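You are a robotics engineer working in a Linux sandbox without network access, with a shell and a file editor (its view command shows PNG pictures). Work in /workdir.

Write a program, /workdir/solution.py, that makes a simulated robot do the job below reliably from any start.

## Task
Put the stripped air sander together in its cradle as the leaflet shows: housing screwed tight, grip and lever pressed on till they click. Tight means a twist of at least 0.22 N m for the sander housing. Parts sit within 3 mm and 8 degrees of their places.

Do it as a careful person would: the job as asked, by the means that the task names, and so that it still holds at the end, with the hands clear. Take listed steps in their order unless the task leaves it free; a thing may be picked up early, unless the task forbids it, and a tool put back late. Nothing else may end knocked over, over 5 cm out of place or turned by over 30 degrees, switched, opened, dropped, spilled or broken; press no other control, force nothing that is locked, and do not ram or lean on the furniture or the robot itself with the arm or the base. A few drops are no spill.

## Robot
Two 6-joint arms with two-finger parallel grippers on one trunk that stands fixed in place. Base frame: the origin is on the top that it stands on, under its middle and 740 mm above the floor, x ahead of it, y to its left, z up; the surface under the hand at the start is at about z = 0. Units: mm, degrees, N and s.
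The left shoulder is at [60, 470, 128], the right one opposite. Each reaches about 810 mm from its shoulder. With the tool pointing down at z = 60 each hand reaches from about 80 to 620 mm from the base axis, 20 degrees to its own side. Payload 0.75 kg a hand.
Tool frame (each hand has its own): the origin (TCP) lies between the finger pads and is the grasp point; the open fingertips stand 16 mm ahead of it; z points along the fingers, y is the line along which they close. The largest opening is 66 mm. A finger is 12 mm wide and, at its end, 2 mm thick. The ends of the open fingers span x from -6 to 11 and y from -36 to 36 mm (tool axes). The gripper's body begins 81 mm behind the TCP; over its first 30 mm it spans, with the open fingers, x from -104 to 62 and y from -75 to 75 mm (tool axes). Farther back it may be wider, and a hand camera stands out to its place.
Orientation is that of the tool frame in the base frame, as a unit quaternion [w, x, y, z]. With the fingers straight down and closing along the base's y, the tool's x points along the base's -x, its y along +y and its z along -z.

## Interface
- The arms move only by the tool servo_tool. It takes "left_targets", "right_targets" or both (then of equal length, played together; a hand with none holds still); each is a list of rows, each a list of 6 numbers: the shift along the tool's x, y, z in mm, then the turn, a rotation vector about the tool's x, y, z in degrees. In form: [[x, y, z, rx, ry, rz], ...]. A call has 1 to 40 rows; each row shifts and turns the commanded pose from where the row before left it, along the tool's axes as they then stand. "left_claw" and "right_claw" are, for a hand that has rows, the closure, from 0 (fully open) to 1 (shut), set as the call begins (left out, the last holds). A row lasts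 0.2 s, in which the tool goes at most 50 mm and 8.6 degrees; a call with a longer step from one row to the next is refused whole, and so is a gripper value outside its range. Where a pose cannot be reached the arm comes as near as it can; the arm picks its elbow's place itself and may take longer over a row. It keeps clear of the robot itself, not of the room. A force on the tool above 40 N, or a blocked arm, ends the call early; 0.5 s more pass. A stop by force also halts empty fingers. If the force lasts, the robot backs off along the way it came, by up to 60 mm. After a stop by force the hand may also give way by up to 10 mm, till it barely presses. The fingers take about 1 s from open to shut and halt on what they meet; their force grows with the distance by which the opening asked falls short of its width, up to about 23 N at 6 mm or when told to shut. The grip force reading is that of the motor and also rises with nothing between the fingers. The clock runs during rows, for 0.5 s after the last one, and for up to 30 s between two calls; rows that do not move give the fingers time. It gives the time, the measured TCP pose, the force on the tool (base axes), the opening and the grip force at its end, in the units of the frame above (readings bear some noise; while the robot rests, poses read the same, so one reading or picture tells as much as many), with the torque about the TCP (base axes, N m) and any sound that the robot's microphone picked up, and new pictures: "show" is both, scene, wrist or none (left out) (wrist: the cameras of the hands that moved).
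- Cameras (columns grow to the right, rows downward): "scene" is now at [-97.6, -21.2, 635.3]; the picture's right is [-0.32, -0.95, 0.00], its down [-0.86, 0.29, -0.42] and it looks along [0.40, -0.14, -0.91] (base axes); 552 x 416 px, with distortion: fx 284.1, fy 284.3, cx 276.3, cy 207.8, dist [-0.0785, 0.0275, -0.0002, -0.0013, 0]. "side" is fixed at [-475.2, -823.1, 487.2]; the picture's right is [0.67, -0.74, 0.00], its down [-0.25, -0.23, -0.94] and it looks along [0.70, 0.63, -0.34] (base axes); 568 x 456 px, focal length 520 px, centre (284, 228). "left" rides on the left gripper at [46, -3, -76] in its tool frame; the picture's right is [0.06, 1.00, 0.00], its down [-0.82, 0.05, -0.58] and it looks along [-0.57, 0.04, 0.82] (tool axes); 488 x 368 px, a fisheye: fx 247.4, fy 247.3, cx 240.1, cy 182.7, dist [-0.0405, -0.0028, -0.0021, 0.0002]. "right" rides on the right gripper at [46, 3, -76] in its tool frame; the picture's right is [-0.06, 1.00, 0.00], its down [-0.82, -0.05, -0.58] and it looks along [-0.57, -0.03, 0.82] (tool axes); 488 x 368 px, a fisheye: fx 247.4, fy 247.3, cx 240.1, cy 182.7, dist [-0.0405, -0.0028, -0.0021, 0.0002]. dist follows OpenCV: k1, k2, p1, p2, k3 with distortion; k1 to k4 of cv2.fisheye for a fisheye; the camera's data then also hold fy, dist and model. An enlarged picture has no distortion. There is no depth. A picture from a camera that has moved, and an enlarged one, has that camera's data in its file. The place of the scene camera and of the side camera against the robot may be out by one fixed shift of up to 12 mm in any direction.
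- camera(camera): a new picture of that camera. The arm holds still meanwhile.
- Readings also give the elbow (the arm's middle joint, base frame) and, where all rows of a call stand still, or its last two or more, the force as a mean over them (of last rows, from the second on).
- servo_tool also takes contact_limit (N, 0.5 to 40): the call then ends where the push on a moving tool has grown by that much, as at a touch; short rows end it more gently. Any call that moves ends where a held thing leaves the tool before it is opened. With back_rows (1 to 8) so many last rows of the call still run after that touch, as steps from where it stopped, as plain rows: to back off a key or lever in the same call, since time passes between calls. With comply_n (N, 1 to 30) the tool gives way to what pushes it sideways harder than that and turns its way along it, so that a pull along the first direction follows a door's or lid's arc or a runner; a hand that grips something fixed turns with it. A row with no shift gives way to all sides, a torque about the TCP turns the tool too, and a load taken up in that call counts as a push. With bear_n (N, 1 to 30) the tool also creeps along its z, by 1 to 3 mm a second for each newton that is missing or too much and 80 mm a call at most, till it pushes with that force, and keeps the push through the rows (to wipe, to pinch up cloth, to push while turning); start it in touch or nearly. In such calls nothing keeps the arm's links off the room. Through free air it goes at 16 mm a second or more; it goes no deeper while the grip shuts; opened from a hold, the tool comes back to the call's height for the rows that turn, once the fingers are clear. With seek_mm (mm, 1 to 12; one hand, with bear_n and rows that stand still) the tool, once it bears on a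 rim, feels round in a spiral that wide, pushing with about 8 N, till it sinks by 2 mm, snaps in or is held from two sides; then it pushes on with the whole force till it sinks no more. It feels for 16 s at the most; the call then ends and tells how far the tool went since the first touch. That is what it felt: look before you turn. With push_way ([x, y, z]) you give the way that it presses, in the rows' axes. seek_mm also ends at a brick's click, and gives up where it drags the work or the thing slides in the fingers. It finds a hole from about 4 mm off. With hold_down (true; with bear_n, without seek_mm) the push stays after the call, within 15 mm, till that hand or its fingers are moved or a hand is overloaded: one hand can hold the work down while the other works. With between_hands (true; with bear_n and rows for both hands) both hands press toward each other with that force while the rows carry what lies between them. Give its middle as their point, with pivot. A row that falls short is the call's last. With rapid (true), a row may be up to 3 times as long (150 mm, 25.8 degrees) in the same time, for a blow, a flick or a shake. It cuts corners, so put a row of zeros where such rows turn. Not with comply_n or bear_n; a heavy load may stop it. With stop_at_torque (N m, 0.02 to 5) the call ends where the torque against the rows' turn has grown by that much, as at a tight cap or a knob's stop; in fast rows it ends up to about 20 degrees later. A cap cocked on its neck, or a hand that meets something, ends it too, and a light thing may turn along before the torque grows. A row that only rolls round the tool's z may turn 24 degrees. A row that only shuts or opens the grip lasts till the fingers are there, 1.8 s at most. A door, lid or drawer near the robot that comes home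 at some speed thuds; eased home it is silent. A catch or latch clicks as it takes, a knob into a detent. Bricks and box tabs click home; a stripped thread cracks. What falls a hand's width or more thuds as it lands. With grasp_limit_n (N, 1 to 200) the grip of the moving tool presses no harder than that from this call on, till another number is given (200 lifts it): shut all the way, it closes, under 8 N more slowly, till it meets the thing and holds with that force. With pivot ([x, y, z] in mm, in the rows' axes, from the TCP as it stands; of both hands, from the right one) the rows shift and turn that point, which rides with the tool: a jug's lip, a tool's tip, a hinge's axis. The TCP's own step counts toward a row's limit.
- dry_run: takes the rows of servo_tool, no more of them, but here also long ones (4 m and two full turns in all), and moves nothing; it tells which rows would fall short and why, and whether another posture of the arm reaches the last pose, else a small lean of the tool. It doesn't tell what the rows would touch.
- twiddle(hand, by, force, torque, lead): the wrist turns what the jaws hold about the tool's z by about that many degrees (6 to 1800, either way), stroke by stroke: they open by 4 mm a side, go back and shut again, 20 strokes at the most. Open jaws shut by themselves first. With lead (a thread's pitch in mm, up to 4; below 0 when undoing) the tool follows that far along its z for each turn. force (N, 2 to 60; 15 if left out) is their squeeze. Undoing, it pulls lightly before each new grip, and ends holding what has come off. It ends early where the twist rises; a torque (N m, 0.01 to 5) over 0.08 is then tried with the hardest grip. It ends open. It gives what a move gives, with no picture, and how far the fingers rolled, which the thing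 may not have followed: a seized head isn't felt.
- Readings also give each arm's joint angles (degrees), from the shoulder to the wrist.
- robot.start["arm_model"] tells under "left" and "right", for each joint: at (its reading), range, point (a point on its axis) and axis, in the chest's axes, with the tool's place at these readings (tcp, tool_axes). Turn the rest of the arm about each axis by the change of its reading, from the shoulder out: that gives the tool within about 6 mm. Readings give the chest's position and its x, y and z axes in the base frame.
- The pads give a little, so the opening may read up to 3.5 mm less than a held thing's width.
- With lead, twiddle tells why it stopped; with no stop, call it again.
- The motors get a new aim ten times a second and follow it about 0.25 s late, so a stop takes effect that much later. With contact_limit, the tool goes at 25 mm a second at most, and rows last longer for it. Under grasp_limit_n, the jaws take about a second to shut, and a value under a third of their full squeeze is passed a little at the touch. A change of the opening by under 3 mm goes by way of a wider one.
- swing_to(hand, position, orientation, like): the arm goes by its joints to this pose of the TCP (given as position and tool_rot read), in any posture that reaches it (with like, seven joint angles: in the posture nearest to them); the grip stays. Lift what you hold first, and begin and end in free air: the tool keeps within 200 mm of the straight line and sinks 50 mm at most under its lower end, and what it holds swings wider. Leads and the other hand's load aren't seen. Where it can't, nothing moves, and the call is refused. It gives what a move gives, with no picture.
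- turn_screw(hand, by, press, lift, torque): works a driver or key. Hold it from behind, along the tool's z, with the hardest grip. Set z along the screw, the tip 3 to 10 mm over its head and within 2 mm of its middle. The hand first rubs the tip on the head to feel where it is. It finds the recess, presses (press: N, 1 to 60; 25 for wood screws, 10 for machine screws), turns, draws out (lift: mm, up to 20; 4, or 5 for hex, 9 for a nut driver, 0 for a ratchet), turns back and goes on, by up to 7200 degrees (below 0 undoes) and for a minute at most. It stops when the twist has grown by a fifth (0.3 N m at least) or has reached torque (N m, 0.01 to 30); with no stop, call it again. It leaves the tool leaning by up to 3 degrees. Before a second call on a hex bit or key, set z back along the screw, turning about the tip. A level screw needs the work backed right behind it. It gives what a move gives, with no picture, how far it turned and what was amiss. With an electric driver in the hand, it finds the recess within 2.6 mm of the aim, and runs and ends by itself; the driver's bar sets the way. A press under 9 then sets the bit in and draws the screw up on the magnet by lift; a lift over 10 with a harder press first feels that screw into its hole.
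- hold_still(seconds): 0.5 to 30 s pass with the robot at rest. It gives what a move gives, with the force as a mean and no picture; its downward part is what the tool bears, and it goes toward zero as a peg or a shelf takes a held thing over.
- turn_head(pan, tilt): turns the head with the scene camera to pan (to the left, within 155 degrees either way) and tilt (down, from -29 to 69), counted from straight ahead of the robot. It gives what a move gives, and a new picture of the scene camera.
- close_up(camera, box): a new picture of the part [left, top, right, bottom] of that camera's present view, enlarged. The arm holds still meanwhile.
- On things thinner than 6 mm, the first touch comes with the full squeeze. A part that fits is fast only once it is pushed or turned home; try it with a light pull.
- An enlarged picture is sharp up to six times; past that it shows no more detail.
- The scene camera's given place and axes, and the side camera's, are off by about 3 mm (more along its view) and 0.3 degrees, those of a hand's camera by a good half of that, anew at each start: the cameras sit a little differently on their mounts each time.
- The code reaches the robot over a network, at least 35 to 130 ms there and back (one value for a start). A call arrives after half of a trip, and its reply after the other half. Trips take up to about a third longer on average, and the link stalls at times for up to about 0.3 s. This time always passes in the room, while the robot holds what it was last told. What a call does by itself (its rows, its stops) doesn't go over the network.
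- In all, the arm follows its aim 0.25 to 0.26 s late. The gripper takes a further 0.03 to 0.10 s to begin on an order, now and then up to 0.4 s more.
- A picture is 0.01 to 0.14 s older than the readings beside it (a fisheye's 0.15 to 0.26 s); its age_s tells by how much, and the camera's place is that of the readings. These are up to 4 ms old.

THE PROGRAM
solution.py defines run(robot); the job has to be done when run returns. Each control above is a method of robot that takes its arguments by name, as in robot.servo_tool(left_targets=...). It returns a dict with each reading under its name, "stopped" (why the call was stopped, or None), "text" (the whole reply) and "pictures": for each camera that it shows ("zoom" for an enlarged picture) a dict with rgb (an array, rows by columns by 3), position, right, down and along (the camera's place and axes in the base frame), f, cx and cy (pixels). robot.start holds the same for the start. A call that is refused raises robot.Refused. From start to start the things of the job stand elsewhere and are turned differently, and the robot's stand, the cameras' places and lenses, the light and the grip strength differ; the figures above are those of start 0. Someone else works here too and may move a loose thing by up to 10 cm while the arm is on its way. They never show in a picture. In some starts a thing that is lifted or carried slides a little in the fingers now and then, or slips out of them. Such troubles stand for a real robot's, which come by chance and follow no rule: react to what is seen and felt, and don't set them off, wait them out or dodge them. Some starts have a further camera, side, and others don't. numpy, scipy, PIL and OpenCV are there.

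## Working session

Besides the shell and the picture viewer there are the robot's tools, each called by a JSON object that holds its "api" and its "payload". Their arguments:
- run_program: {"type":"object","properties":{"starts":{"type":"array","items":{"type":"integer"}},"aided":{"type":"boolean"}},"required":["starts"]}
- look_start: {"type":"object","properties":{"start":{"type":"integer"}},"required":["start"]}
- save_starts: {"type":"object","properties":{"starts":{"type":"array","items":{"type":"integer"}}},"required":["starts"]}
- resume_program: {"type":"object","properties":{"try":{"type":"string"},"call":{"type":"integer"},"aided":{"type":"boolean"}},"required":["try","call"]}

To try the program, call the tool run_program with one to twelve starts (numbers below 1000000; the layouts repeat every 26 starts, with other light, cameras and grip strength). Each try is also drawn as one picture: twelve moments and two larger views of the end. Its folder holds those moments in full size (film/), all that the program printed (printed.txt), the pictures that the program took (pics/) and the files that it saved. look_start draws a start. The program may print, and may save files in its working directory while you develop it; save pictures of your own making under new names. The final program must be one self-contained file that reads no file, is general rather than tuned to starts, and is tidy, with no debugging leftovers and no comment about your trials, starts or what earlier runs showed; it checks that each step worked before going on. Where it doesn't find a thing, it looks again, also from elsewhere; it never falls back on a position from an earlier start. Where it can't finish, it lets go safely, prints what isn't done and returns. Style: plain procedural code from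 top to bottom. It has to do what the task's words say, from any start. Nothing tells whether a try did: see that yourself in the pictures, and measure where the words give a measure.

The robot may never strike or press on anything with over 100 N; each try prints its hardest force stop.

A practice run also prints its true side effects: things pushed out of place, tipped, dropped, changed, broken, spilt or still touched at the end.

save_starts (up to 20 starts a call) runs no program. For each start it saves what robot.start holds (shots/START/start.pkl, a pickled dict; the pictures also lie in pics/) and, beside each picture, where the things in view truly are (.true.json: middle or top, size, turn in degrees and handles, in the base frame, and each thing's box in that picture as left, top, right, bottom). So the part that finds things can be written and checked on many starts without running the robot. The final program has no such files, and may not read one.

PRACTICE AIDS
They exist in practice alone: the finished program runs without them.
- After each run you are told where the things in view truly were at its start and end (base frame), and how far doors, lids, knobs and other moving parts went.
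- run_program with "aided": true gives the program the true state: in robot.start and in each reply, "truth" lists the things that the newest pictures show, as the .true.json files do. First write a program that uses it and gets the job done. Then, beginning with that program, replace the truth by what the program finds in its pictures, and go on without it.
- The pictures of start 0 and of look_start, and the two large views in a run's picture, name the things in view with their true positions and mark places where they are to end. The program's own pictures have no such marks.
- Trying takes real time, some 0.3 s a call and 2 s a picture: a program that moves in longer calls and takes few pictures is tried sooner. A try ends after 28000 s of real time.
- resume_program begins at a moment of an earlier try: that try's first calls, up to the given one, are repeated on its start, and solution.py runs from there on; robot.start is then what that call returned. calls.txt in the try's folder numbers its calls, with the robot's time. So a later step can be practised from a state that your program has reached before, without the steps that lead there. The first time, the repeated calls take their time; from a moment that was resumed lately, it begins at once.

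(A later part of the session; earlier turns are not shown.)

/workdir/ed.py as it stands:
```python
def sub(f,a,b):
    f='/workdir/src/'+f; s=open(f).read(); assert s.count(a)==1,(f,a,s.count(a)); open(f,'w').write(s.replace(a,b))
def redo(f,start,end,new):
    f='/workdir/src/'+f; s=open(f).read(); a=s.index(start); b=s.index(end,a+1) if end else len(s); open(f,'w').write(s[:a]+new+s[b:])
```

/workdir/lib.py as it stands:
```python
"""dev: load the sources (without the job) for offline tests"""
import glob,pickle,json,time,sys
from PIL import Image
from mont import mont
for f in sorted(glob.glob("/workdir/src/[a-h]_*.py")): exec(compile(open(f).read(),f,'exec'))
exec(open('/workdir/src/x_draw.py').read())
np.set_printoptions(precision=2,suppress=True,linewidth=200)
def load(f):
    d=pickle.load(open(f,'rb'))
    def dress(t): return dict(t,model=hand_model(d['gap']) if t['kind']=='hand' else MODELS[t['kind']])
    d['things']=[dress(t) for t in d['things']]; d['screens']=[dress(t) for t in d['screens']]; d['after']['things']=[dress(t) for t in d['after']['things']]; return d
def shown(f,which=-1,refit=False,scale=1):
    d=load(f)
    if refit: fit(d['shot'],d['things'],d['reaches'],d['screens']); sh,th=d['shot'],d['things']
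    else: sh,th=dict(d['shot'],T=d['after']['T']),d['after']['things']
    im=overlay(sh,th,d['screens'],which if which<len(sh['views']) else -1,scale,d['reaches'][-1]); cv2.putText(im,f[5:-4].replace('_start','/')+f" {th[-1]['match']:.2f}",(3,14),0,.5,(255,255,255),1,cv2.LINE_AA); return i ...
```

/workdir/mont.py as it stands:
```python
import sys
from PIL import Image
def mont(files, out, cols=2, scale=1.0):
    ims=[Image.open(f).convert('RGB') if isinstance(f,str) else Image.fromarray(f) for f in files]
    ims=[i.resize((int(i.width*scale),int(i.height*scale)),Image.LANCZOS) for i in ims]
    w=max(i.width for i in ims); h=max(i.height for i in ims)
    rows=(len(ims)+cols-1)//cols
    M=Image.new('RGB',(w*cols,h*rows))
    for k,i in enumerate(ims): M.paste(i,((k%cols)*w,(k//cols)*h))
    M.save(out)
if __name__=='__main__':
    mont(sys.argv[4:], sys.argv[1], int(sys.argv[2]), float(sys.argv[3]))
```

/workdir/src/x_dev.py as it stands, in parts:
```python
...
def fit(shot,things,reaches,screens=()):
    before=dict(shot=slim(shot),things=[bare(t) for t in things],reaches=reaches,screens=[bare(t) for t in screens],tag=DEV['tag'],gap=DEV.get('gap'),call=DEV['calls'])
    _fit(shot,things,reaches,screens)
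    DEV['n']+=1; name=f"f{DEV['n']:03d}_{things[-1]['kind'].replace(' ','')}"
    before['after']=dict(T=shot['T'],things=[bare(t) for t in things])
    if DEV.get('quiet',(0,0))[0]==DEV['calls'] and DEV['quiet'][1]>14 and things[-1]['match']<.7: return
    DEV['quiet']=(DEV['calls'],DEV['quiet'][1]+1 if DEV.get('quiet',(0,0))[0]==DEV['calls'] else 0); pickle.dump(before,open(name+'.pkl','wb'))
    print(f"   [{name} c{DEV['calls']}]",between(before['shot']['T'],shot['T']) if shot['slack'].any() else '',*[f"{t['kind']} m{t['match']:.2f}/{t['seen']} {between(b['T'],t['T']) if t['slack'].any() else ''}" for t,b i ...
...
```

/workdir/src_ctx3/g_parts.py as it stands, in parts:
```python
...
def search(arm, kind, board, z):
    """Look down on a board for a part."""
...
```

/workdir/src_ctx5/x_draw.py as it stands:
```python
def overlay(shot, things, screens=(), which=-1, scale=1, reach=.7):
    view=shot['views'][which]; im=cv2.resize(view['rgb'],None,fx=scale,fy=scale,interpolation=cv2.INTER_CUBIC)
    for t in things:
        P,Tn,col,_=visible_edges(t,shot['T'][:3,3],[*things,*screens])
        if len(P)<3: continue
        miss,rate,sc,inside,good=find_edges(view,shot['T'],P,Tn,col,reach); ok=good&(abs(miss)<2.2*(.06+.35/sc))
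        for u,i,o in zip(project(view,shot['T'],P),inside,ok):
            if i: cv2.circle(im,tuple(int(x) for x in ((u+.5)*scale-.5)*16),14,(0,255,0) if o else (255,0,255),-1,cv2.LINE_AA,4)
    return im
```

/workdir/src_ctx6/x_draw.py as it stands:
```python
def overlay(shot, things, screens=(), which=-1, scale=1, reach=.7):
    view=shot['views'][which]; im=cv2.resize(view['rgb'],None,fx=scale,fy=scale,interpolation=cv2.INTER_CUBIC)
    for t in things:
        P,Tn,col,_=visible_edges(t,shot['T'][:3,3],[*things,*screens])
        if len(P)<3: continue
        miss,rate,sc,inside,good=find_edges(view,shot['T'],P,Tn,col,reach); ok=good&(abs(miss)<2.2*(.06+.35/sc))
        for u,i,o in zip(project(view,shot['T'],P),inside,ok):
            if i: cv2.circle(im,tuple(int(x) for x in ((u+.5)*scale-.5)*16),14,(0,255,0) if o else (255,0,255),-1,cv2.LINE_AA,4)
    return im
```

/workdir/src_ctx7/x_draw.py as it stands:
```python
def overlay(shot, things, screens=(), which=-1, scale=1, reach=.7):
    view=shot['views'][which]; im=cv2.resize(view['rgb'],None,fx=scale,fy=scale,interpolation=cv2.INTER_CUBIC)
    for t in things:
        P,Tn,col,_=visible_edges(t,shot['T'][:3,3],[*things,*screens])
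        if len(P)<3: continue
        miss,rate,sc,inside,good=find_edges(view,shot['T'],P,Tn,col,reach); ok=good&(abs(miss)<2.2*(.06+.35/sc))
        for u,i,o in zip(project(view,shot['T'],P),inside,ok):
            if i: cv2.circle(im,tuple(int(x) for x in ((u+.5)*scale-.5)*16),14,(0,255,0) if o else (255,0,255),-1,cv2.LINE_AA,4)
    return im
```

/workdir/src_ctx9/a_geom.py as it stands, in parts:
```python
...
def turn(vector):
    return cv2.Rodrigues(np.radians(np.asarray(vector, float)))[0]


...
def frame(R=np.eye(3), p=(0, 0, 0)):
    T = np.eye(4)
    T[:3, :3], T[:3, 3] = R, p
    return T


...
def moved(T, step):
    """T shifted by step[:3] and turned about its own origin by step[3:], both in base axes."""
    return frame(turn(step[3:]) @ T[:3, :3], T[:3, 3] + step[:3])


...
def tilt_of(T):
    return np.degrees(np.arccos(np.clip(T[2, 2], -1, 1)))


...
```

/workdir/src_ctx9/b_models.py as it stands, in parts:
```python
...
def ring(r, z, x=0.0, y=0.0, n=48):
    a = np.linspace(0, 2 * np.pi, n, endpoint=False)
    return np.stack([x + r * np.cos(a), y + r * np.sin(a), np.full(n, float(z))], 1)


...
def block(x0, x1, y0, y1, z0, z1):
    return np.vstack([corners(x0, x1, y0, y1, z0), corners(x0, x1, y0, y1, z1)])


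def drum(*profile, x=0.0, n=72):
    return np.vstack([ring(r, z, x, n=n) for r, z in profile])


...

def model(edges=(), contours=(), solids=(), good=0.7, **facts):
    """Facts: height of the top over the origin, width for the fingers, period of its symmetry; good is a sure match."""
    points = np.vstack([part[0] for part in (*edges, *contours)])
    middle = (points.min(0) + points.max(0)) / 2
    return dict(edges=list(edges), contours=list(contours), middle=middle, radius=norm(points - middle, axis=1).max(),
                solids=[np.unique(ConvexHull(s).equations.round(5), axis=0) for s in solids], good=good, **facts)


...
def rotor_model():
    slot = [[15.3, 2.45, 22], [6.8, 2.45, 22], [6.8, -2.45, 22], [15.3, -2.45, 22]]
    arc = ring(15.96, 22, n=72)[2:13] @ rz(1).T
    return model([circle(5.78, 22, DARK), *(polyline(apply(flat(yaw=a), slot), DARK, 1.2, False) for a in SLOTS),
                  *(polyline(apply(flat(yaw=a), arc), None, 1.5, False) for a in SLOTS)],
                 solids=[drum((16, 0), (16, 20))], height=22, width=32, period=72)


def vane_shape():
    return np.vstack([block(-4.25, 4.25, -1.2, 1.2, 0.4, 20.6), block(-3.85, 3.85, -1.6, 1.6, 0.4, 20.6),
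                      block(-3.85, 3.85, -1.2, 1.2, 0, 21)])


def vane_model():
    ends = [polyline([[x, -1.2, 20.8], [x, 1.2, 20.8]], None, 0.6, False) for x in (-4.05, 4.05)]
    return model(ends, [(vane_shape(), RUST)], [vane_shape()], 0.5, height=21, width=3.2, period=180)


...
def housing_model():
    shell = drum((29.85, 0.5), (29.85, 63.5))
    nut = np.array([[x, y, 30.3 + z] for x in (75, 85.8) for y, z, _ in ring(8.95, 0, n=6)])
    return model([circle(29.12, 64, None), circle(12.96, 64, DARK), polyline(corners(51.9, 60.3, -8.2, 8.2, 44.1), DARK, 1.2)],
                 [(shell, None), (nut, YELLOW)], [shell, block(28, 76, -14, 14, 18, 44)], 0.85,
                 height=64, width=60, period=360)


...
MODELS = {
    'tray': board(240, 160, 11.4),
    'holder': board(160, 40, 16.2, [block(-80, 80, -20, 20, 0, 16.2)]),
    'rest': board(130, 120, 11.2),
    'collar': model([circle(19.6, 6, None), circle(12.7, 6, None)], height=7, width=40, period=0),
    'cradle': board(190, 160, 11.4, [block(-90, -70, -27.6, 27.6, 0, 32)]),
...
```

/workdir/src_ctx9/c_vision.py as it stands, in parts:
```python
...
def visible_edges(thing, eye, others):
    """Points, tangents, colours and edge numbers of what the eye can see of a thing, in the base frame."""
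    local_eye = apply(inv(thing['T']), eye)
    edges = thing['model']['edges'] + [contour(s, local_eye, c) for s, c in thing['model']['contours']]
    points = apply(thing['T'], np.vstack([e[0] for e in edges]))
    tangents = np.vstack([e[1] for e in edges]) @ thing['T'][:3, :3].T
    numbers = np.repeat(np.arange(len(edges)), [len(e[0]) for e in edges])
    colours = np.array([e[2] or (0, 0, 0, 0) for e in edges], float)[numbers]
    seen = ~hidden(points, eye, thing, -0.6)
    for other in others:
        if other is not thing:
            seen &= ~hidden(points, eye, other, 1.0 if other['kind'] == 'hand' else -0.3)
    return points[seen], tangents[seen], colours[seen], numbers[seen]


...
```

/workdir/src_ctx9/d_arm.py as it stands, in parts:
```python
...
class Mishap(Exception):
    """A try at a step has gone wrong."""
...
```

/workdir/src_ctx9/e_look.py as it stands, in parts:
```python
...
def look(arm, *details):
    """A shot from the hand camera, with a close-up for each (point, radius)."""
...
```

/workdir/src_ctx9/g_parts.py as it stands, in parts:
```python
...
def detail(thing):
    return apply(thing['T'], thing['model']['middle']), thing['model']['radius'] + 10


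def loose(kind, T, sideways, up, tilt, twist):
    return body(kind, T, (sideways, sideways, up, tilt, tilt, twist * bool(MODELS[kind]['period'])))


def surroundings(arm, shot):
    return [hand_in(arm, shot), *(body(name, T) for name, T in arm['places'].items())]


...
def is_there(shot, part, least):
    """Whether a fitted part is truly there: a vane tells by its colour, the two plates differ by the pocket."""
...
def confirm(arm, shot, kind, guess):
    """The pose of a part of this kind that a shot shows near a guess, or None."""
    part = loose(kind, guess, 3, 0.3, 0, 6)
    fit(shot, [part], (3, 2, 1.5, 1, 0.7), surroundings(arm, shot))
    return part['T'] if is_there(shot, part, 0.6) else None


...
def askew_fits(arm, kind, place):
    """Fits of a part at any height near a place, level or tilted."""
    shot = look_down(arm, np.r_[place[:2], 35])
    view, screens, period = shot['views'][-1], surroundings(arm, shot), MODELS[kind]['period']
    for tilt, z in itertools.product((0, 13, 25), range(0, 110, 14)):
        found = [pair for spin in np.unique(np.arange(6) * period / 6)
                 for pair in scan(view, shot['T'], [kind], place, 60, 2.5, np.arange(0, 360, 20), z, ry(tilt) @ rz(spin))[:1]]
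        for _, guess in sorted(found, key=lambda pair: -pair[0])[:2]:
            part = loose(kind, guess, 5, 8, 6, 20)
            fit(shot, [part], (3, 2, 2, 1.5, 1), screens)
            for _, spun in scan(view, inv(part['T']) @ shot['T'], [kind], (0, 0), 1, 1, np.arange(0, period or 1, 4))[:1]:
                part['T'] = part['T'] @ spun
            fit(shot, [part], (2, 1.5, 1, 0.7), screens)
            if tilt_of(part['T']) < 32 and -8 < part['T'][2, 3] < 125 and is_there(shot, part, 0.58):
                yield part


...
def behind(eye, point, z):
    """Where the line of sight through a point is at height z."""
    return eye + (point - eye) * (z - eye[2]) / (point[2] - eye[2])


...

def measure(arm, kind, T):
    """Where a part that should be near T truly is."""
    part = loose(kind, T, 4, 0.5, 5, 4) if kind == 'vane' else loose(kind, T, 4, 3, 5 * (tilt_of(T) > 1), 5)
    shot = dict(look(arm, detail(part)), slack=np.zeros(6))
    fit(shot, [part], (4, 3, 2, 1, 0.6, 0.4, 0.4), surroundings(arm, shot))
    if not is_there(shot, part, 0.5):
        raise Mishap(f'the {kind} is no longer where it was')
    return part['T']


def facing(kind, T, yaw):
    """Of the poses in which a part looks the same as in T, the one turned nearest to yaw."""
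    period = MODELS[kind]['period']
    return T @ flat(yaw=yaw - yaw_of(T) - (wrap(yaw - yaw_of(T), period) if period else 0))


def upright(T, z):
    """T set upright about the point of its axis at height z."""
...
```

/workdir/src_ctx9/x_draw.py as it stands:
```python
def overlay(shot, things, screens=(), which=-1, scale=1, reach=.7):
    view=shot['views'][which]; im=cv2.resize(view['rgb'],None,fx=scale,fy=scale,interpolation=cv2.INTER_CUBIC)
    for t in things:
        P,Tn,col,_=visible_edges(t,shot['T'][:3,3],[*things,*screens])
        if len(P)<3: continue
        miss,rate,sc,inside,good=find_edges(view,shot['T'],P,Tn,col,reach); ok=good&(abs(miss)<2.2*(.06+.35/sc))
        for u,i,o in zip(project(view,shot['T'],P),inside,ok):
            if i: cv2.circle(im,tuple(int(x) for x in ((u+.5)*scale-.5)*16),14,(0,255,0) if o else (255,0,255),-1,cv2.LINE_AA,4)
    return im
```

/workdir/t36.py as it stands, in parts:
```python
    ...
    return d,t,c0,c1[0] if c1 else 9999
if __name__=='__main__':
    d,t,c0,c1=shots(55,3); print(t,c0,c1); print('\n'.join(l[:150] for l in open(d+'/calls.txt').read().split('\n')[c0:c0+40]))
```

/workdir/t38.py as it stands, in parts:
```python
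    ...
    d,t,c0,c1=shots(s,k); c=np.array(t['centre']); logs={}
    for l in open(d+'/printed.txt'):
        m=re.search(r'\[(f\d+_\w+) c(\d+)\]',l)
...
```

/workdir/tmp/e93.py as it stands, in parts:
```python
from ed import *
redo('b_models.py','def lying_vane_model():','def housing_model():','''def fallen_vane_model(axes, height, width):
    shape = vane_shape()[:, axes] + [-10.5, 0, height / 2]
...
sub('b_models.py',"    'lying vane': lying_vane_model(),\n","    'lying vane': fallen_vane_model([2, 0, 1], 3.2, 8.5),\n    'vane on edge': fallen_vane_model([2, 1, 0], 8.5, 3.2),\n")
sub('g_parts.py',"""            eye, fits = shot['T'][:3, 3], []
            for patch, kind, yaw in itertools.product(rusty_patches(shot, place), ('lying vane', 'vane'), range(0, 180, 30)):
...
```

View /workdir/tmp/a.png

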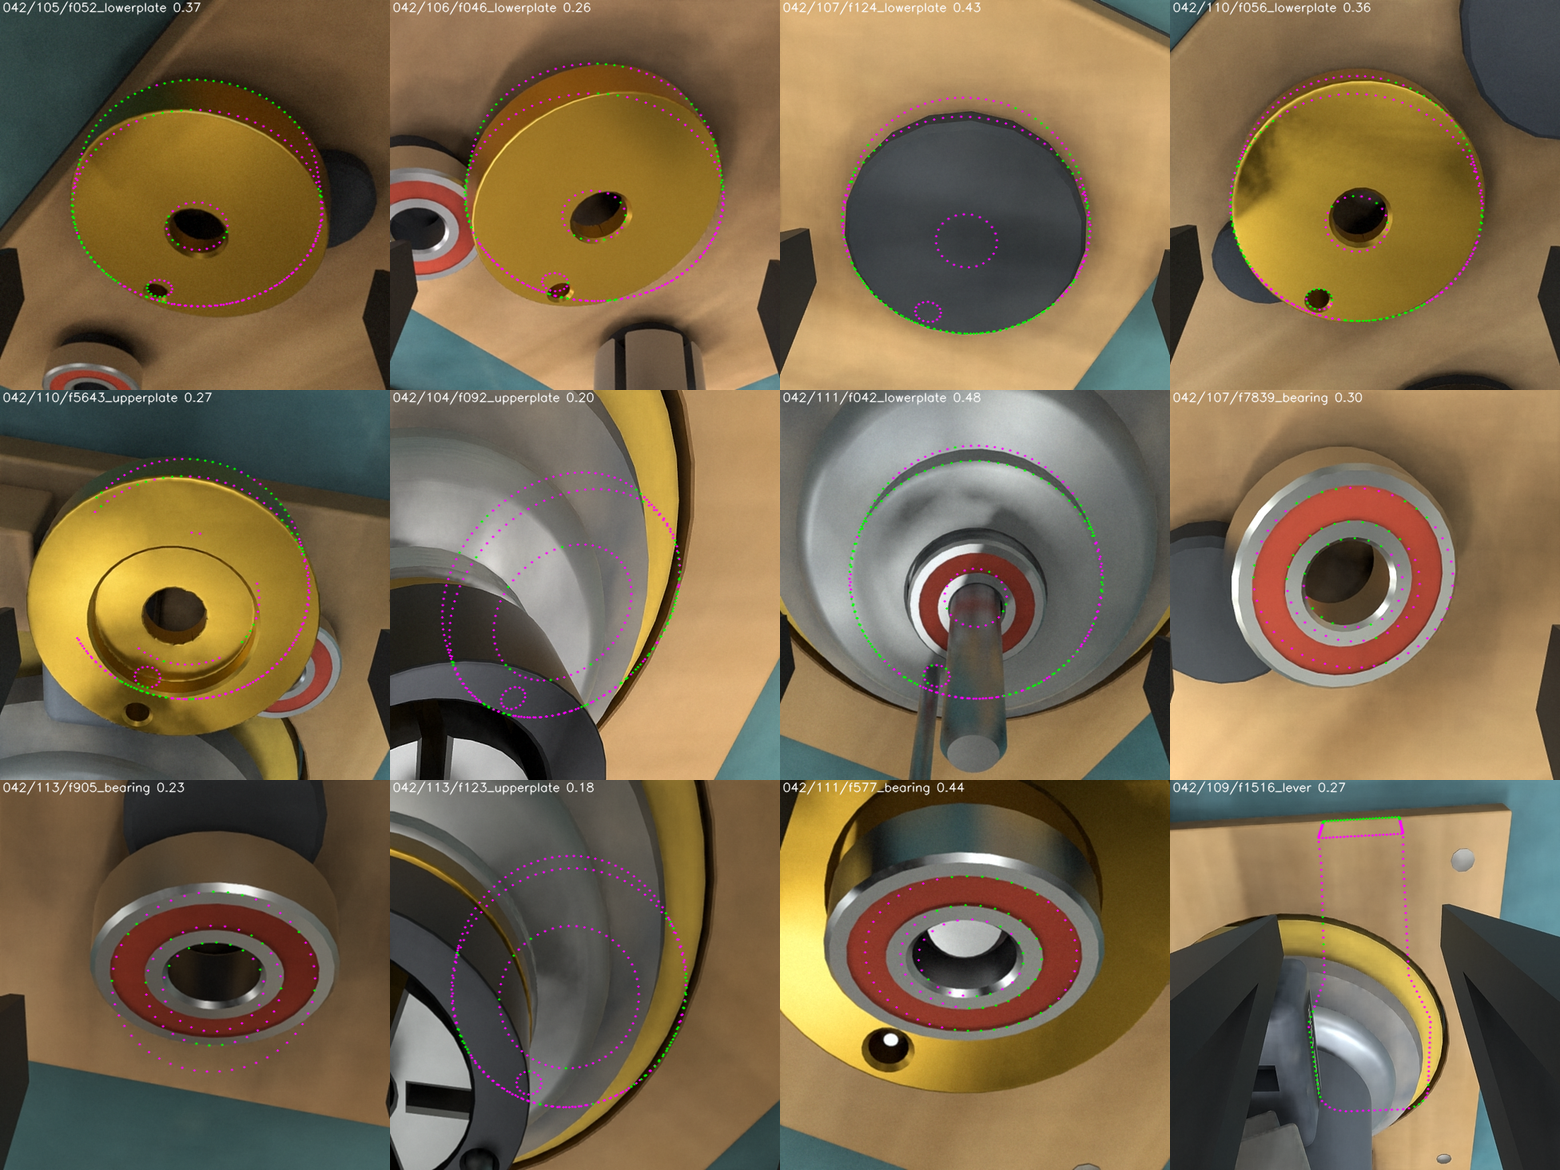

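```bash
cd /workdir && cat > t42.py <<'E'
"""confirm fits that were accepted, and the measure that followed"""
from lib import *
import re,collections
rows=collections.defaultdict(list)
for dname in sorted(glob.glob('runs/03[67]_start*')+glob.glob('runs/042_start*')):
    L=open(dname+'/printed.txt').read().split('\n'); F=[]
    for l in L:
        m=re.match(r'\s+\[(f\d+)_(\w+) c(\d+)\]  ([a-z ]+) m([\d.]+)/(\d+) ?(\[.*\])?',l)
        if m and m[7]: F.append((m[1]+'_'+m[2],m[4],int(m[3]),float(m[5])))
    for a,b in zip(F,F[1:]):
        if a[1]==b[1] and a[1]!='vane' and b[2]-a[2] in (3,4,5) and a[3]>.58:
            try: da=pickle.load(open(f'{dname}/{a[0]}.pkl','rb')); db=pickle.load(open(f'{dname}/{b[0]}.pkl','rb'))
            except FileNotFoundError: continue
            if da['reaches']!=(3,2,1.5,1,0.7) or db['reaches'][0]!=4: continue
            t=da['after']['things'][0]; rows[a[1]].append((dname[5:].replace('_start','/'),a[0],a[3],b[3],t['matches'][:len(MODELS[a[1]]['edges'])+len(MODELS[a[1]]['contours'])]))
pickle.dump(dict(rows),open('tmp/confirm.pkl','wb'))
E
python3 t42.py; python3 - <<'E'
import pickle,numpy as np
np.set_printoptions(precision=2,suppress=True,linewidth=200)
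R=pickle.load(open('/workdir/tmp/confirm.pkl','rb'))
for k,r in R.items():
    g=[x for x in r if x[3]>=.5]; b=[x for x in r if x[3]<.5]
    print(k,len(g),'confirm pct',np.percentile([x[2] for x in g],[0,5,25,50]),'measure',np.percentile([x[3] for x in g],[0,5,25,50]),'edges p5',np.percentile([x[4] for x in g],5,axis=0))
    for x in sorted(g,key=lambda x:x[2])[:2]: print('    low',*x)
    seen=set()
    for x in b:
        if x[0] not in seen: seen.add(x[0]); print('    BAD',*x)
E
```

```text
bearing 71 confirm pct [0.62 0.8  0.95 1.  ] measure [0.51 0.95 0.96 0.97] edges p5 [0.91 1.   0.48]
    low 042/110 f5724_bearing 0.62 0.51 [0.6  0.65 0.65]
    low 042/110 f5743_bearing 0.68 1.0 [0.55 1.   0.52]
    BAD 042/106 f10509_bearing 0.91 0.25 [1.   0.9  0.74]
    BAD 042/107 f7838_bearing 0.95 0.3 [1.   1.   0.78]
    BAD 042/110 f5720_bearing 0.61 0.49 [0.6  0.65 0.61]
    BAD 042/113 f904_bearing 0.6 0.23 [0.57 0.55 0.74]
lower plate 45 confirm pct [0.67 0.88 0.96 0.99] measure [0.9  0.91 0.92 0.93] edges p5 [1.   0.8  0.56 0.76]
    low 037/53 f059_lowerplate 0.67 0.93 [0.68 0.83 0.75 0.63]
    low 037/53 f040_lowerplate 0.68 0.93 [0.74 0.79 0.62 0.61]
    BAD 042/105 f050_lowerplate 0.74 0.37 [0.82 0.79 0.62 0.68]
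    BAD 042/106 f044_lowerplate 0.62 0.26 [0.55 0.42 0.69 0.71]
    BAD 042/107 f122_lowerplate 0.64 0.43 [0.81 0.   0.25 0.73]
    BAD 042/110 f054_lowerplate 1.0 0.36 [1.   1.   1.   0.99]
cylinder 38 confirm pct [0.89 0.9  0.91 0.95] measure [0.77 0.81 0.83 0.84] edges p5 [0.94 0.82 0.38 0.91]
    low 036/35 f033_cylinder 0.89 0.82 [0.96 0.82 0.31 0.94]
    low 037/56 f033_cylinder 0.89 0.83 [0.97 0.82 0.44 0.91]
rotor 40 confirm pct [0.65 0.66 0.79 0.85] measure [0.84 0.85 0.9  0.94] edges p5 [0.08 0.44 0.39 0.56 0.61 0.61 1.   0.99 1.   1.   1.  ]
    low 042/112 f055_rotor 0.65 0.97 [0.04 0.44 0.61 0.61 0.78 0.67 1.   1.   1.   1.   1.  ]
    low 036/27 f037_rotor 0.66 0.86 [0.22 0.61 0.39 0.56 0.61 0.89 1.   0.89 1.   1.   1.  ]
upper plate 31 confirm pct [0.61 0.64 0.84 0.87] measure [0.9  0.93 0.95 0.95] edges p5 [0.67 0.66 0.5  0.6 ]
    low 042/109 f491_upperplate 0.61 0.9 [0.67 0.56 0.5  0.61]
    low 042/109 f517_upperplate 0.61 0.93 [0.67 0.58 0.5  0.59]
    BAD 042/104 f090_upperplate 0.62 0.2 [0.69 0.54 0.19 0.67]
    BAD 042/110 f5641_upperplate 0.62 0.27 [0.42 0.86 0.25 0.73]
    BAD 042/113 f121_upperplate 0.64 0.18 [0.87 0.53 0.12 0.57]
housing 41 confirm pct [0.68 0.71 0.76 0.78] measure [0.83 0.86 0.89 0.91] edges p5 [0.96 0.51 0.9  0.5  0.55]
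    low 042/108 f1244_housing 0.68 0.83 [0.98 0.63 1.   0.43 0.55]
    low 036/34 f086_housing 0.71 0.88 [0.95 0.53 1.   0.5  0.69]
grip 30 confirm pct [0.6  0.72 0.87 0.94] measure [0.67 0.72 0.95 0.96] edges p5 [0.79 0.56]
    low 042/104 f1228_grip 0.6 0.67 [0.81 0.42]
    low 042/111 f1556_grip 0.67 0.73 [0.88 0.48]
    BAD 037/54 f177_grip 0.62 0.32 [0.51 0.72]
    BAD 037/55 f470_grip 0.6 0.04 [0.66 0.55]
    BAD 042/104 f1193_grip 0.61 0.2 [0.76 0.48]
    BAD 042/107 f7884_grip 0.63 0.22 [0.64 0.62]
    BAD 042/115 f1984_grip 0.63 0.39 [0.43 0.81]
lever 31 confirm pct [0.78 0.82 0.83 0.86] measure [0.65 0.8  0.89 0.91] edges p5 [0.93 0.51]
    low 036/30 f115_lever 0.78 0.87 [0.83 0.71]
    low 036/37 f303_lever 0.82 0.9 [0.93 0.57]
    BAD 037/55 f494_lever 0.64 0.24 [0.37 1.  ]
    BAD 042/107 f8131_lever 0.61 0.2 [0.31 1.  ]
    BAD 042/109 f1515_lever 0.66 0.27 [0.4 1. ]
    BAD 042/111 f1985_lever 0.65 0.37 [0.39 1.  ]
    BAD 042/115 f3285_lever 0.64 0.31 [0.39 0.97]
collar 5 confirm pct [1. 1. 1. 1.] measure [0.77 0.78 0.8  0.81] edges p5 [1. 1.]
    low 036/30 f113_collar 1.0 0.96 [1. 1.]
    low 036/31 f137_collar 1.0 0.77 [1. 1.]
```

```bash
cd /workdir && cat > t43.py <<'E'
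from lib import *
R=pickle.load(open('tmp/confirm.pkl','rb'))
def guesses(kind,T,first):
    yield first
    for rise,tilt in itertools.product((0,12),((0,0),(14,0),(-14,0),(0,14),(0,-14))):
        yield loose(kind,moved(T,np.r_[(EYE-T[:3,3])*rise/(EYE[2]-T[2,3]),tilt,0]),5,8,8,8)
def try_all(f):
    global EYE
    d=load(f); t=d['things'][0]; EYE=d['shot']['T'][:3,3]; out=[]
    for p in guesses(t['kind'],t['T'],t):
        fit(d['shot'],[p],d['reaches'],d['screens']); out.append(p)
    b=max(out,key=lambda p:p['match'])
    return f"{out[0]['match']:.2f} free {out[1]['match']:.2f} best#{[p is b for p in out].index(True)} {b['match']:.2f} z{b['T'][2,3]:.0f} t{tilt_of(b['T']):.0f}",b,d
if __name__=='__main__':
  for k,r in R.items():
    g=sorted([x for x in r if x[3]>=.5],key=lambda x:x[2]); b=list({x[0]:x for x in r[::-1] if x[3]<.5}.values())
    for tag,x in [('low',x) for x in g[:4]]+[('BAD',x) for x in b]:
        dn='runs/'+x[0].replace('/','_start'); n=int(x[1][1:].split('_')[0])
        m=[f for j in (1,2) for f in glob.glob(f"{dn}/f{n+j:03d}_{x[1].split('_')[1]}.pkl") if pickle.load(open(f,'rb'))['reaches'][0]==4]
        print(tag,x[0],x[1].ljust(17),'far',try_all(f'{dn}/{x[1]}.pkl')[0],'| near',try_all(m[0])[0] if m else None)
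E
time python3 t43.py
```

```text
low 042/110 f5724_bearing     far 0.62 free 0.68 best#2 0.70 z12 t8 | near 0.51 free 0.52 best#4 0.53 z12 t1
low 042/110 f5743_bearing     far 0.68 free 1.00 best#1 1.00 z3 t4 | near 1.00 free 1.00 best#0 1.00 z2 t0
low 036/35 f016_bearing      far 0.74 free 0.99 best#1 0.99 z11 t4 | near 0.98 free 0.98 best#0 0.98 z18 t0
low 036/35 f080_bearing      far 0.77 free 0.90 best#1 0.90 z15 t4 | near 0.98 free 0.98 best#0 0.98 z17 t0
BAD 042/113 f904_bearing      far 0.60 free 0.81 best#2 0.83 z10 t18 | near 0.23 free 0.93 best#2 0.94 z17 t22
BAD 042/110 f5720_bearing     far 0.61 free 0.65 best#2 0.67 z12 t9 | near 0.49 free 0.49 best#4 0.50 z12 t1
BAD 042/107 f7838_bearing     far 0.95 free 0.95 best#5 0.96 z15 t10 | near 0.30 free 0.94 best#9 0.95 z17 t17
BAD 042/106 f10509_bearing    far 0.91 free 0.92 best#2 0.93 z18 t5 | near 0.25 free 0.90 best#1 0.90 z20 t12
low 037/53 f059_lowerplate   far 0.67 free 0.91 best#4 0.93 z12 t1 | near 0.93 free 0.96 best#5 0.96 z14 t1
low 037/53 f040_lowerplate   far 0.68 free 0.89 best#7 0.90 z13 t0 | near 0.93 free 0.95 best#1 0.95 z13 t0
low 036/31 f022_lowerplate   far 0.88 free 0.99 best#7 1.00 z17 t2 | near 0.92 free 0.95 best#3 0.96 z18 t1
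low 037/57 f022_lowerplate   far 0.89 free 1.00 best#1 1.00 z16 t5 | near 0.97 free 0.97 best#0 0.97 z20 t0
BAD 042/110 f054_lowerplate   far 1.00 free 1.00 best#1 1.00 z15 t5 | near 0.36 free 0.91 best#1 0.91 z17 t8
BAD 042/107 f122_lowerplate   far 0.64 free 0.69 best#1 0.69 z-13 t1 | near 0.43 free 0.46 best#4 0.62 z-2 t3
BAD 042/106 f044_lowerplate   far 0.62 free 0.81 best#1 0.81 z19 t14 | near 0.26 free 0.94 best#2 0.94 z19 t16
BAD 042/105 f050_lowerplate   far 0.74 free 0.85 best#5 0.86 z15 t7 | near 0.37 free 0.96 best#1 0.96 z17 t9
low 036/35 f033_cylinder     far 0.89 free 0.88 best#0 0.89 z18 t0 | near 0.82 free 0.83 best#2 0.83 z18 t0
low 037/56 f033_cylinder     far 0.89 free 0.88 best#3 0.89 z18 t0 | near 0.83 free 0.83 best#2 0.84 z19 t0
low 036/27 f031_cylinder     far 0.90 free 0.90 best#0 0.90 z18 t0 | near 0.77 free 0.77 best#0 0.77 z18 t0
low 036/31 f031_cylinder     far 0.90 free 0.91 best#5 0.93 z18 t1 | near 0.83 free 0.83 best#4 0.84 z19 t0
low 042/112 f055_rotor        far 0.65 free 0.70 best#6 0.77 z26 t2 | near 0.97 free 0.99 best#1 0.99 z18 t0
low 036/27 f037_rotor        far 0.66 free 0.68 best#5 0.70 z19 t3 | near 0.86 free 0.86 best#0 0.86 z19 t0
low 036/35 f039_rotor        far 0.66 free 0.65 best#2 0.72 z21 t2 | near 0.94 free 0.94 best#0 0.94 z18 t0
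low 042/105 f2959_rotor       far 0.67 free 0.67 best#10 0.70 z24 t2 | near 0.86 free 0.86 best#0 0.86 z18 t0
low 042/109 f491_upperplate   far 0.61 free 0.93 best#2 0.93 z12 t1 | near 0.90 free 0.92 best#1 0.92 z11 t1
low 042/109 f517_upperplate   far 0.61 free 0.94 best#1 0.94 z12 t1 | near 0.93 free 0.94 best#2 0.95 z12 t1
low 042/111 f100_upperplate   far 0.66 free 0.93 best#4 0.95 z12 t1 | near 0.96 free 0.96 best#0 0.96 z12 t0
low 042/109 f544_upperplate   far 0.72 free 0.92 best#7 0.92 z13 t1 | near 0.93 free 0.94 best#1 0.94 z12 t1
BAD 042/113 f121_upperplate   far 0.64 free 0.69 best#1 0.69 z8 t1 | near 0.18 free 0.20 best#9 0.23 z21 t15
BAD 042/110 f5641_upperplate  far 0.62 free 0.90 best#3 0.91 z30 t4 | near 0.27 free 0.31 best#6 0.92 z32 t0
BAD 042/104 f090_upperplate   far 0.62 free 0.62 best#2 0.67 z-5 t8 | near 0.20 free 0.23 best#7 0.26 z9 t21
low 042/108 f1244_housing     far 0.68 free 0.79 best#1 0.79 z-2 t1 | near 0.83 free 0.83 best#6 0.84 z-1 t0
low 036/34 f086_housing      far 0.71 free 0.83 best#1 0.83 z-2 t0 | near 0.88 free 0.86 best#0 0.88 z-2 t0
low 042/113 f939_housing      far 0.71 free 0.79 best#6 0.79 z-2 t0 | near 0.92 free 0.91 best#0 0.92 z-2 t0
low 036/35 f086_housing      far 0.72 free 0.77 best#1 0.77 z-1 t1 | near 0.89 free 0.87 best#0 0.89 z-1 t0
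low 042/104 f1228_grip        far 0.60 free 0.63 best#3 0.69 z3 t11 | near 0.67 free 0.60 best#2 0.83 z-5 t5
low 042/111 f1556_grip        far 0.67 free 0.76 best#6 0.79 z6 t4 | near 0.73 free 0.72 best#5 0.77 z-6 t3
low 037/55 f434_grip         far 0.77 free 0.65 best#0 0.77 z0 t0 | near 0.72 free 0.73 best#2 0.74 z-6 t4
low 042/112 f103_grip         far 0.77 free 0.96 best#2 0.96 z18 t1 | near 0.95 free 0.96 best#4 0.96 z19 t1
BAD 042/115 f1984_grip        far 0.63 free 0.62 best#5 0.64 z-3 t9 | near 0.39 free 0.59 best#1 0.59 z1 t4
BAD 042/107 f7884_grip        far 0.63 free 0.72 best#3 0.83 z6 t20 | near 0.22 free 0.67 best#3 0.68 z7 t23
BAD 042/104 f1193_grip        far 0.61 free 0.77 best#2 0.85 z2 t6 | near 0.20 free 0.42 best#1 0.42 z13 t15
BAD 037/55 f470_grip         far 0.60 free 0.57 best#3 0.81 z3 t10 | near 0.04 free 0.67 best#1 0.67 z-4 t2
BAD 037/54 f177_grip         far 0.62 free 0.68 best#1 0.68 z-3 t5 | near 0.32 free 0.54 best#1 0.54 z2 t4
low 036/30 f115_lever        far 0.78 free 0.95 best#6 0.96 z14 t3 | near 0.87 free 0.87 best#0 0.87 z14 t0
low 036/37 f303_lever        far 0.82 free 0.96 best#1 0.96 z10 t3 | near 0.90 free 0.89 best#0 0.90 z13 t0
low 042/104 f1251_lever       far 0.82 free 0.95 best#1 0.95 z11 t4 | near 0.92 free 0.93 best#1 0.93 z13 t0
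low 036/32 f123_lever        far 0.83 free 0.82 best#0 0.83 z13 t0 | near 0.77 free 0.95 best#1 0.95 z12 t2
BAD 042/115 f3285_lever       far 0.64 free 0.68 best#6 0.70 z16 t3 | near 0.31 free 0.21 best#8 0.59 z28 t15
BAD 042/111 f1985_lever       far 0.65 free 0.65 best#8 0.68 z25 t10 | near 0.37 free 0.41 best#7 0.59 z31 t18
BAD 042/109 f1515_lever       far 0.66 free 0.65 best#0 0.66 z13 t0 | near 0.27 free 0.27 best#7 0.59 z20 t13
BAD 042/107 f8131_lever       far 0.61 free 0.59 best#0 0.61 z13 t0 | near 0.20 free 0.20 best#10 0.54 z22 t13
BAD 037/55 f494_lever        far 0.64 free 0.70 best#6 0.72 z17 t4 | near 0.24 free 0.30 best#10 0.57 z23 t13
low 036/30 f113_collar       far 1.00 free 1.00 best#0 1.00 z11 t0 | near 0.96 free 0.95 best#0 0.96 z13 t0
low 036/31 f137_collar       far 1.00 free 1.00 best#0 1.00 z11 t0 | near 0.77 free 0.77 best#2 0.78 z13 t1
low 036/35 f113_collar       far 1.00 free 1.00 best#0 1.00 z11 t0 | near 0.80 free 0.80 best#5 0.84 z12 t1
low 042/109 f1487_collar      far 1.00 free 1.00 best#0 1.00 z11 t0 | near 0.83 free 0.84 best#1 0.84 z13 t1
real	0m30.469s
user	0m30.259s
sys	0m0.328s
```

```bash
cd /workdir && for s in 104 108 111; do echo == $s; grep -n -i -B3 "stopped.*force\|force.*stopped" runs/042_start$s/printed.txt | cut -c1-210 | head -14; done
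```

```text
== 104
143-   [f089_upperplate c267]  upper plate m0.27/193 [-1.67  0.82 -0.01  0.    0.   -1.18]
144-   [f090_upperplate c267]  upper plate m0.62/296 [ 2.25 -0.36  0.01  0.    0.   -0.46]
145-   [f091_upperplate c267]  upper plate m0.62/296 
146:   <servo_tool c268> | stops so far: 1, the hardest at 57 N | stopped in row 23 (left hand): the force on the tool passed its limit at 57 N (the readings are from after the stop); the commanded pose is now 
== 108
1267-   [f4395_collar c808]  collar m0.15/128 [-1.16 -1.26 -0.26 -1.31  0.2   0.  ]
1268-   [f4396_collar c808]  collar m0.14/128 [-0.59 -0.87 -1.39  0.68  0.41  0.  ]
1269-   [f4429_collar c811]  collar m0.52/21 [-0.45  1.57 -1.09  0.68 -0.29 -0.  ]
1270:   <servo_tool c813> | stops so far: 1, the hardest at 51 N | stopped in row 8 (right hand): the force on the tool passed its limit at 51 N (the readings are from after the stop); the commanded pose is now
== 111
934-   lower to 101.6 c838 True [-0.2 -0.3  6.4] [ 0.1 -0.2  2.6] [ 0.2 -0.1  1.6] [ 0.3 -0.1 -0. ] [-0.3 -0.   0.3] F [-1.3, 0.3, 1.1]
935-   press_home c845 (False, np.float64(96.0), [-1.8, -2.1, 14.0])
936-grip: Mishap('the grip does not go in')
937:   <servo_tool c848> | stops so far: 1, the hardest at 48 N | stopped in row 23 (right hand): the force on the tool passed its limit at 48 N (the readings are from after the stop); the commanded pose is now
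938-   <servo_tool c849> | stops so far: 1, the hardest at 48 N
939-   <servo_tool c850> | stops so far: 1, the hardest at 48 N
940:   <servo_tool c851> | stops so far: 2, the hardest at 49 N | stopped in row 8 (right hand): the force on the tool passed its limit at 49 N (the readings are from after the stop); the commanded pose is now 
--
942-   <servo_tool c852> | stops so far: 2, the hardest at 49 N
943-   <servo_tool c853> | stops so far: 2, the hardest at 49 N
944-   <servo_tool c854> | stops so far: 2, the hardest at 49 N
945:   <servo_tool c855> | stops so far: 3, the hardest at 49 N | stopped in row 3 (right hand): the force on the tool passed its limit at 40 N (the readings are from after the stop); the commanded pose is now 
```

```bash
cd /workdir && grep -h "_holder c" runs/036_start*/printed.txt | grep -o "m[01]\.[0-9]*/[0-9]*" | sort | uniq -c | sort -k2 | head -8; cat > tmp/e95.py <<'E'
from ed import *
redo('g_parts.py','def measure(arm, kind, T):','def facing(','''def measure(arm, kind, T):
    """Where a part that should be near T truly is; one that has fallen may be tilted or lie on top of something."""
    part = loose(kind, T, 4, 0.5, 5, 4) if kind == 'vane' else loose(kind, T, 4, 3, 5 * (tilt_of(T) > 1), 5)
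    shot = dict(look(arm, detail(part)), slack=np.zeros(6))
    screens, reaches = surroundings(arm, shot), (4, 3, 2, 1, 0.6, 0.4, 0.4)
    fit(shot, [part], reaches, screens)
    if part['match'] < part['model']['least']:
        for rise, tilt in itertools.product((0, 12), (np.zeros(3), *ring(14, 0, n=4))):
            other = loose(kind, frame(turn(tilt) @ T[:3, :3], behind(shot['T'][:3, 3], T[:3, 3], T[2, 3] + rise)), 5, 8, 8, 8)
            fit(shot, [other], reaches, screens)
            part = other if other['match'] > max(part['match'], 0.75) else part
    if not is_there(shot, part, 0.5):
        raise Mishap(f'the {kind} is no longer where it was')
    return part['T']


''')
sub('g_parts.py',"return part['T'] if is_there(shot, part, 0.6) else None","return part['T'] if is_there(shot, part, part['model']['least']) else None")
sub('g_parts.py',"and is_there(shot, part, 0.58):","and is_there(shot, part, part['model']['least']):")
sub('b_models.py','''def model(edges=(), contours=(), solids=(), good=0.7, **facts):
    """Facts: height of the top over the origin, width for the fingers, period of its symmetry; good is a sure match."""''','''def model(edges=(), contours=(), solids=(), good=0.7, least=0.69, **facts):
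    """Facts: height of the top over the origin, width for the fingers, period of its symmetry.

    A match of good settles a choice between poses; it takes one of least to tell the thing from its surroundings.
    """''')
sub('b_models.py',"for s in solids], good=good, **facts)","for s in solids], good=good, least=least, **facts)")
sub('b_models.py',"solids=[drum((16, 0), (16, 20))], height=22","solids=[drum((16, 0), (16, 20))], least=0.6, height=22")
sub('b_models.py',"[vane_shape()], 0.5, height=21","[vane_shape()], 0.5, 0.5, height=21")
sub('b_models.py',"block(28, 76, -14, 14, 18, 44)], 0.85,","block(28, 76, -14, 14, 18, 44)], 0.85, 0.6,")
E
PYTHONPATH=. python3 tmp/e95.py; python3 build.py runs/042_start106/state_2d.pkl only=2
```

```text
      1 m0.82/100
      1 m0.85/100
      1 m0.88/100
      1 m0.89/100
     10 m0.90/100
      3 m0.94/100
      1 m0.96/100
      2 m0.97/100
resume at call 128
1572 lines
```

{"api": "resume_program", "payload": {"try": "runs/042_start106", "call": 128}}

```text
start 106: the program ran to its end; ended at 1755 s after 432 calls; force stops 0; side effects: none; picture: runs/043_start106/film.png
truly, at the start (base frame, mm): ball bearing middle [243.0, 101.0, 22.0], turned -101.0 degrees; ball bearing middle [258.0, 180.0, 22.0], turned -101.0 degrees; bronze end plate middle [273.0, 258.0, 23.0], turned -71.0 degrees; motor cylinder middle [337.0, 165.0, 29.0], turned -76.0 degrees; slotted rotor middle [322.0, 86.0, 29.0], turned -91.0 degrees; bronze end plate middle [352.0, 243.0, 23.0], turned -141.0 degrees; rotor vane middle [210.0, -234.0, 21.0], turned -99.0 degrees; rotor vane middle [205.0, -266.0, 21.0], turned -99.0 degrees; rotor vane middle [201.0, -298.0, 21.0], turned -99.0 degrees; rotor vane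 middle [196.0, -329.0, 21.0], turned -99.0 degrees; rotor vane middle [191.0, -361.0, 21.0], turned -99.0 degrees; sander housing middle [397.0, -249.0, 32.0], turned -112.0 degrees; palm grip middle [404.0, -448.0, 24.0], turned -78.0 degrees; paddle lever middle [338.0, -461.0, 36.0], turned -78.0 degrees; sander foot middle [270.0, -88.0, 47.0], turned -90.0 degrees; motor parts board middle [297.0, 172.0, 9.0], turned -101.0 degrees
truly, at the end (base frame, mm): ball bearing middle [244.0, 100.0, 23.0], turned -101.0 degrees; ball bearing middle [269.0, -100.0, 48.0], turned -115.0 degrees; bronze end plate middle [272.0, 125.0, 23.0], turned -78.0 degrees; motor cylinder middle [337.0, 164.0, 29.0], turned -77.0 degrees; slotted rotor middle [322.0, 85.0, 29.0], turned -91.0 degrees; bronze end plate middle [352.0, 242.0, 23.0], turned -141.0 degrees; rotor vane middle [210.0, -234.0, 21.0], turned -99.0 degrees; rotor vane middle [205.0, -266.0, 21.0], turned -99.0 degrees; rotor vane middle [201.0, -298.0, 21.0], turned -99.0 degrees; rotor vane middle [196.0, -329.0, 21.0], turned -99.0 degrees; rotor vane middle [191.0, -361.0, 21.0], turned -99.0 degrees; sander housing middle [397.0, -249.0, 32.0], turned -112.0 degrees; palm grip middle [404.0, -448.0, 24.0], turned -78.0 degrees; paddle lever middle [338.0, -461.0, 36.0], turned -78.0 degrees; lever rest middle [375.0, -454.0, 28.0], turned -78.0 degrees; leaflet middle [583.0, -495.0, 133.0], turned -83.0 degrees
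                                                                                                                                                                                                                                                                                                                                                                                                                                                                                                                                                                                                                                                                                                                                                                                                                                                                                                                                                                                                                                                                                                                                                                                                                                                                                                                                                                                                                                                                                                                                                                                                                                                                                                                                                                                                                                                                                                                                                                                                                                                                                                                                                                                   
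real 2427 | lower plate c187: cannot get the fingers round the lower plate | lower plate c262: cannot get the fingers round the lower plate | lower plate c335: cannot get the fingers round the lower plate | lower plate c409: cannot get the fingers round the lower plate | lower plate c482: cannot get the fingers round the lower plate | lower plate c555: cannot get the fingers round the lower plate
```

```bash
cd /workdir; grep -v "m0\.[0-6]" runs/043_start106/printed.txt | cut -c1-230 | head -24; python3 - <<'E'
from lib import *
import re
L=open('runs/043_start106/printed.txt').read().split('\n'); j=[n for n,l in enumerate(L) if 'settle' in l][0]
f=[re.search(r'f\d+_\w+',l)[0] for l in L[:j] if re.search(r'\[f\d+_',l)]
mont([shown(f'runs/043_start106/{x}.pkl',w) for x in f[-1:] for w in (0,-1)]+[np.array(Image.open('runs/042_start106/drop_2.png'))],'tmp/a.png',3,1)
E
```

```text
== step 2 at call 128 t 0
   [f001_foot c132] [ 0.16  0.37 -0.13 -0.05  0.01 -0.01] cradle m0.97/116  foot m0.88/180 [-0.01  0.29  0.    0.    0.   -0.05]
   inspect c132 ('lower plate', None, None)
   [f015_lowerplate c135]  lower plate m0.78/261 [ 0.82  0.54 -0.08  0.    0.   -1.94]
   [f016_upperplate c135]  upper plate m0.85/296 
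   [f034_lowerplate c152]  lower plate m0.80/261 [ 1.11  0.36 -0.05  0.    0.   -1.45]
   [f035_upperplate c152]  upper plate m0.88/296 
   [f045_lowerplate c155]  lower plate m0.83/261 [ 0.93 -0.1  -0.04  0.    0.   -2.77]
   [f046_upperplate c155]  upper plate m0.88/296 
   [f054_lowerplate c158]  lower plate m0.82/261 [ 1.42 -0.24 -0.03  0.    0.   -1.81]
   [f055_upperplate c158]  upper plate m0.89/296 
   [f077_lowerplate c164]  lower plate m0.82/261 [-2.08 -0.84  3.17 -9.25  8.43 -1.56]
   [f078_lowerplate c164]  lower plate m0.80/261 [-0.41  0.43  1.34 -1.35  2.25 -0.27]
   [f080_lowerplate c164]  lower plate m0.82/261 [-2.08 -0.84  3.17 -9.25  8.43 -1.56]
   [f081_lowerplate c164]  lower plate m0.80/261 [-0.41  0.43  1.34 -1.35  2.25 -0.27]
   [f083_lowerplate c164]  lower plate m0.83/261 [  5.37  -0.17 -11.79   0.32  -1.55   0.5 ]
   [f084_lowerplate c164]  lower plate m0.81/261 [ 0.33  0.   -0.66 -0.03 -0.5   0.08]
   [f085_upperplate c164]  upper plate m0.87/296 
   [f086_lowerplate c164]  lower plate m0.83/261 [  5.37  -0.17 -11.79   0.32  -1.55   0.5 ]
   [f087_lowerplate c164]  lower plate m0.81/261 [ 0.33  0.   -0.66 -0.03 -0.5   0.08]
   [f088_upperplate c164]  upper plate m0.87/296 
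   [f090_lowerplate c164]  lower plate m0.81/261 [  6.66  -0.21 -13.14   0.6   -5.23  -1.47]
   [f091_upperplate c164]  upper plate m0.87/296 
   [f093_lowerplate c164]  lower plate m0.81/261 [  6.66  -0.21 -13.14   0.6   -5.23  -1.47]
```

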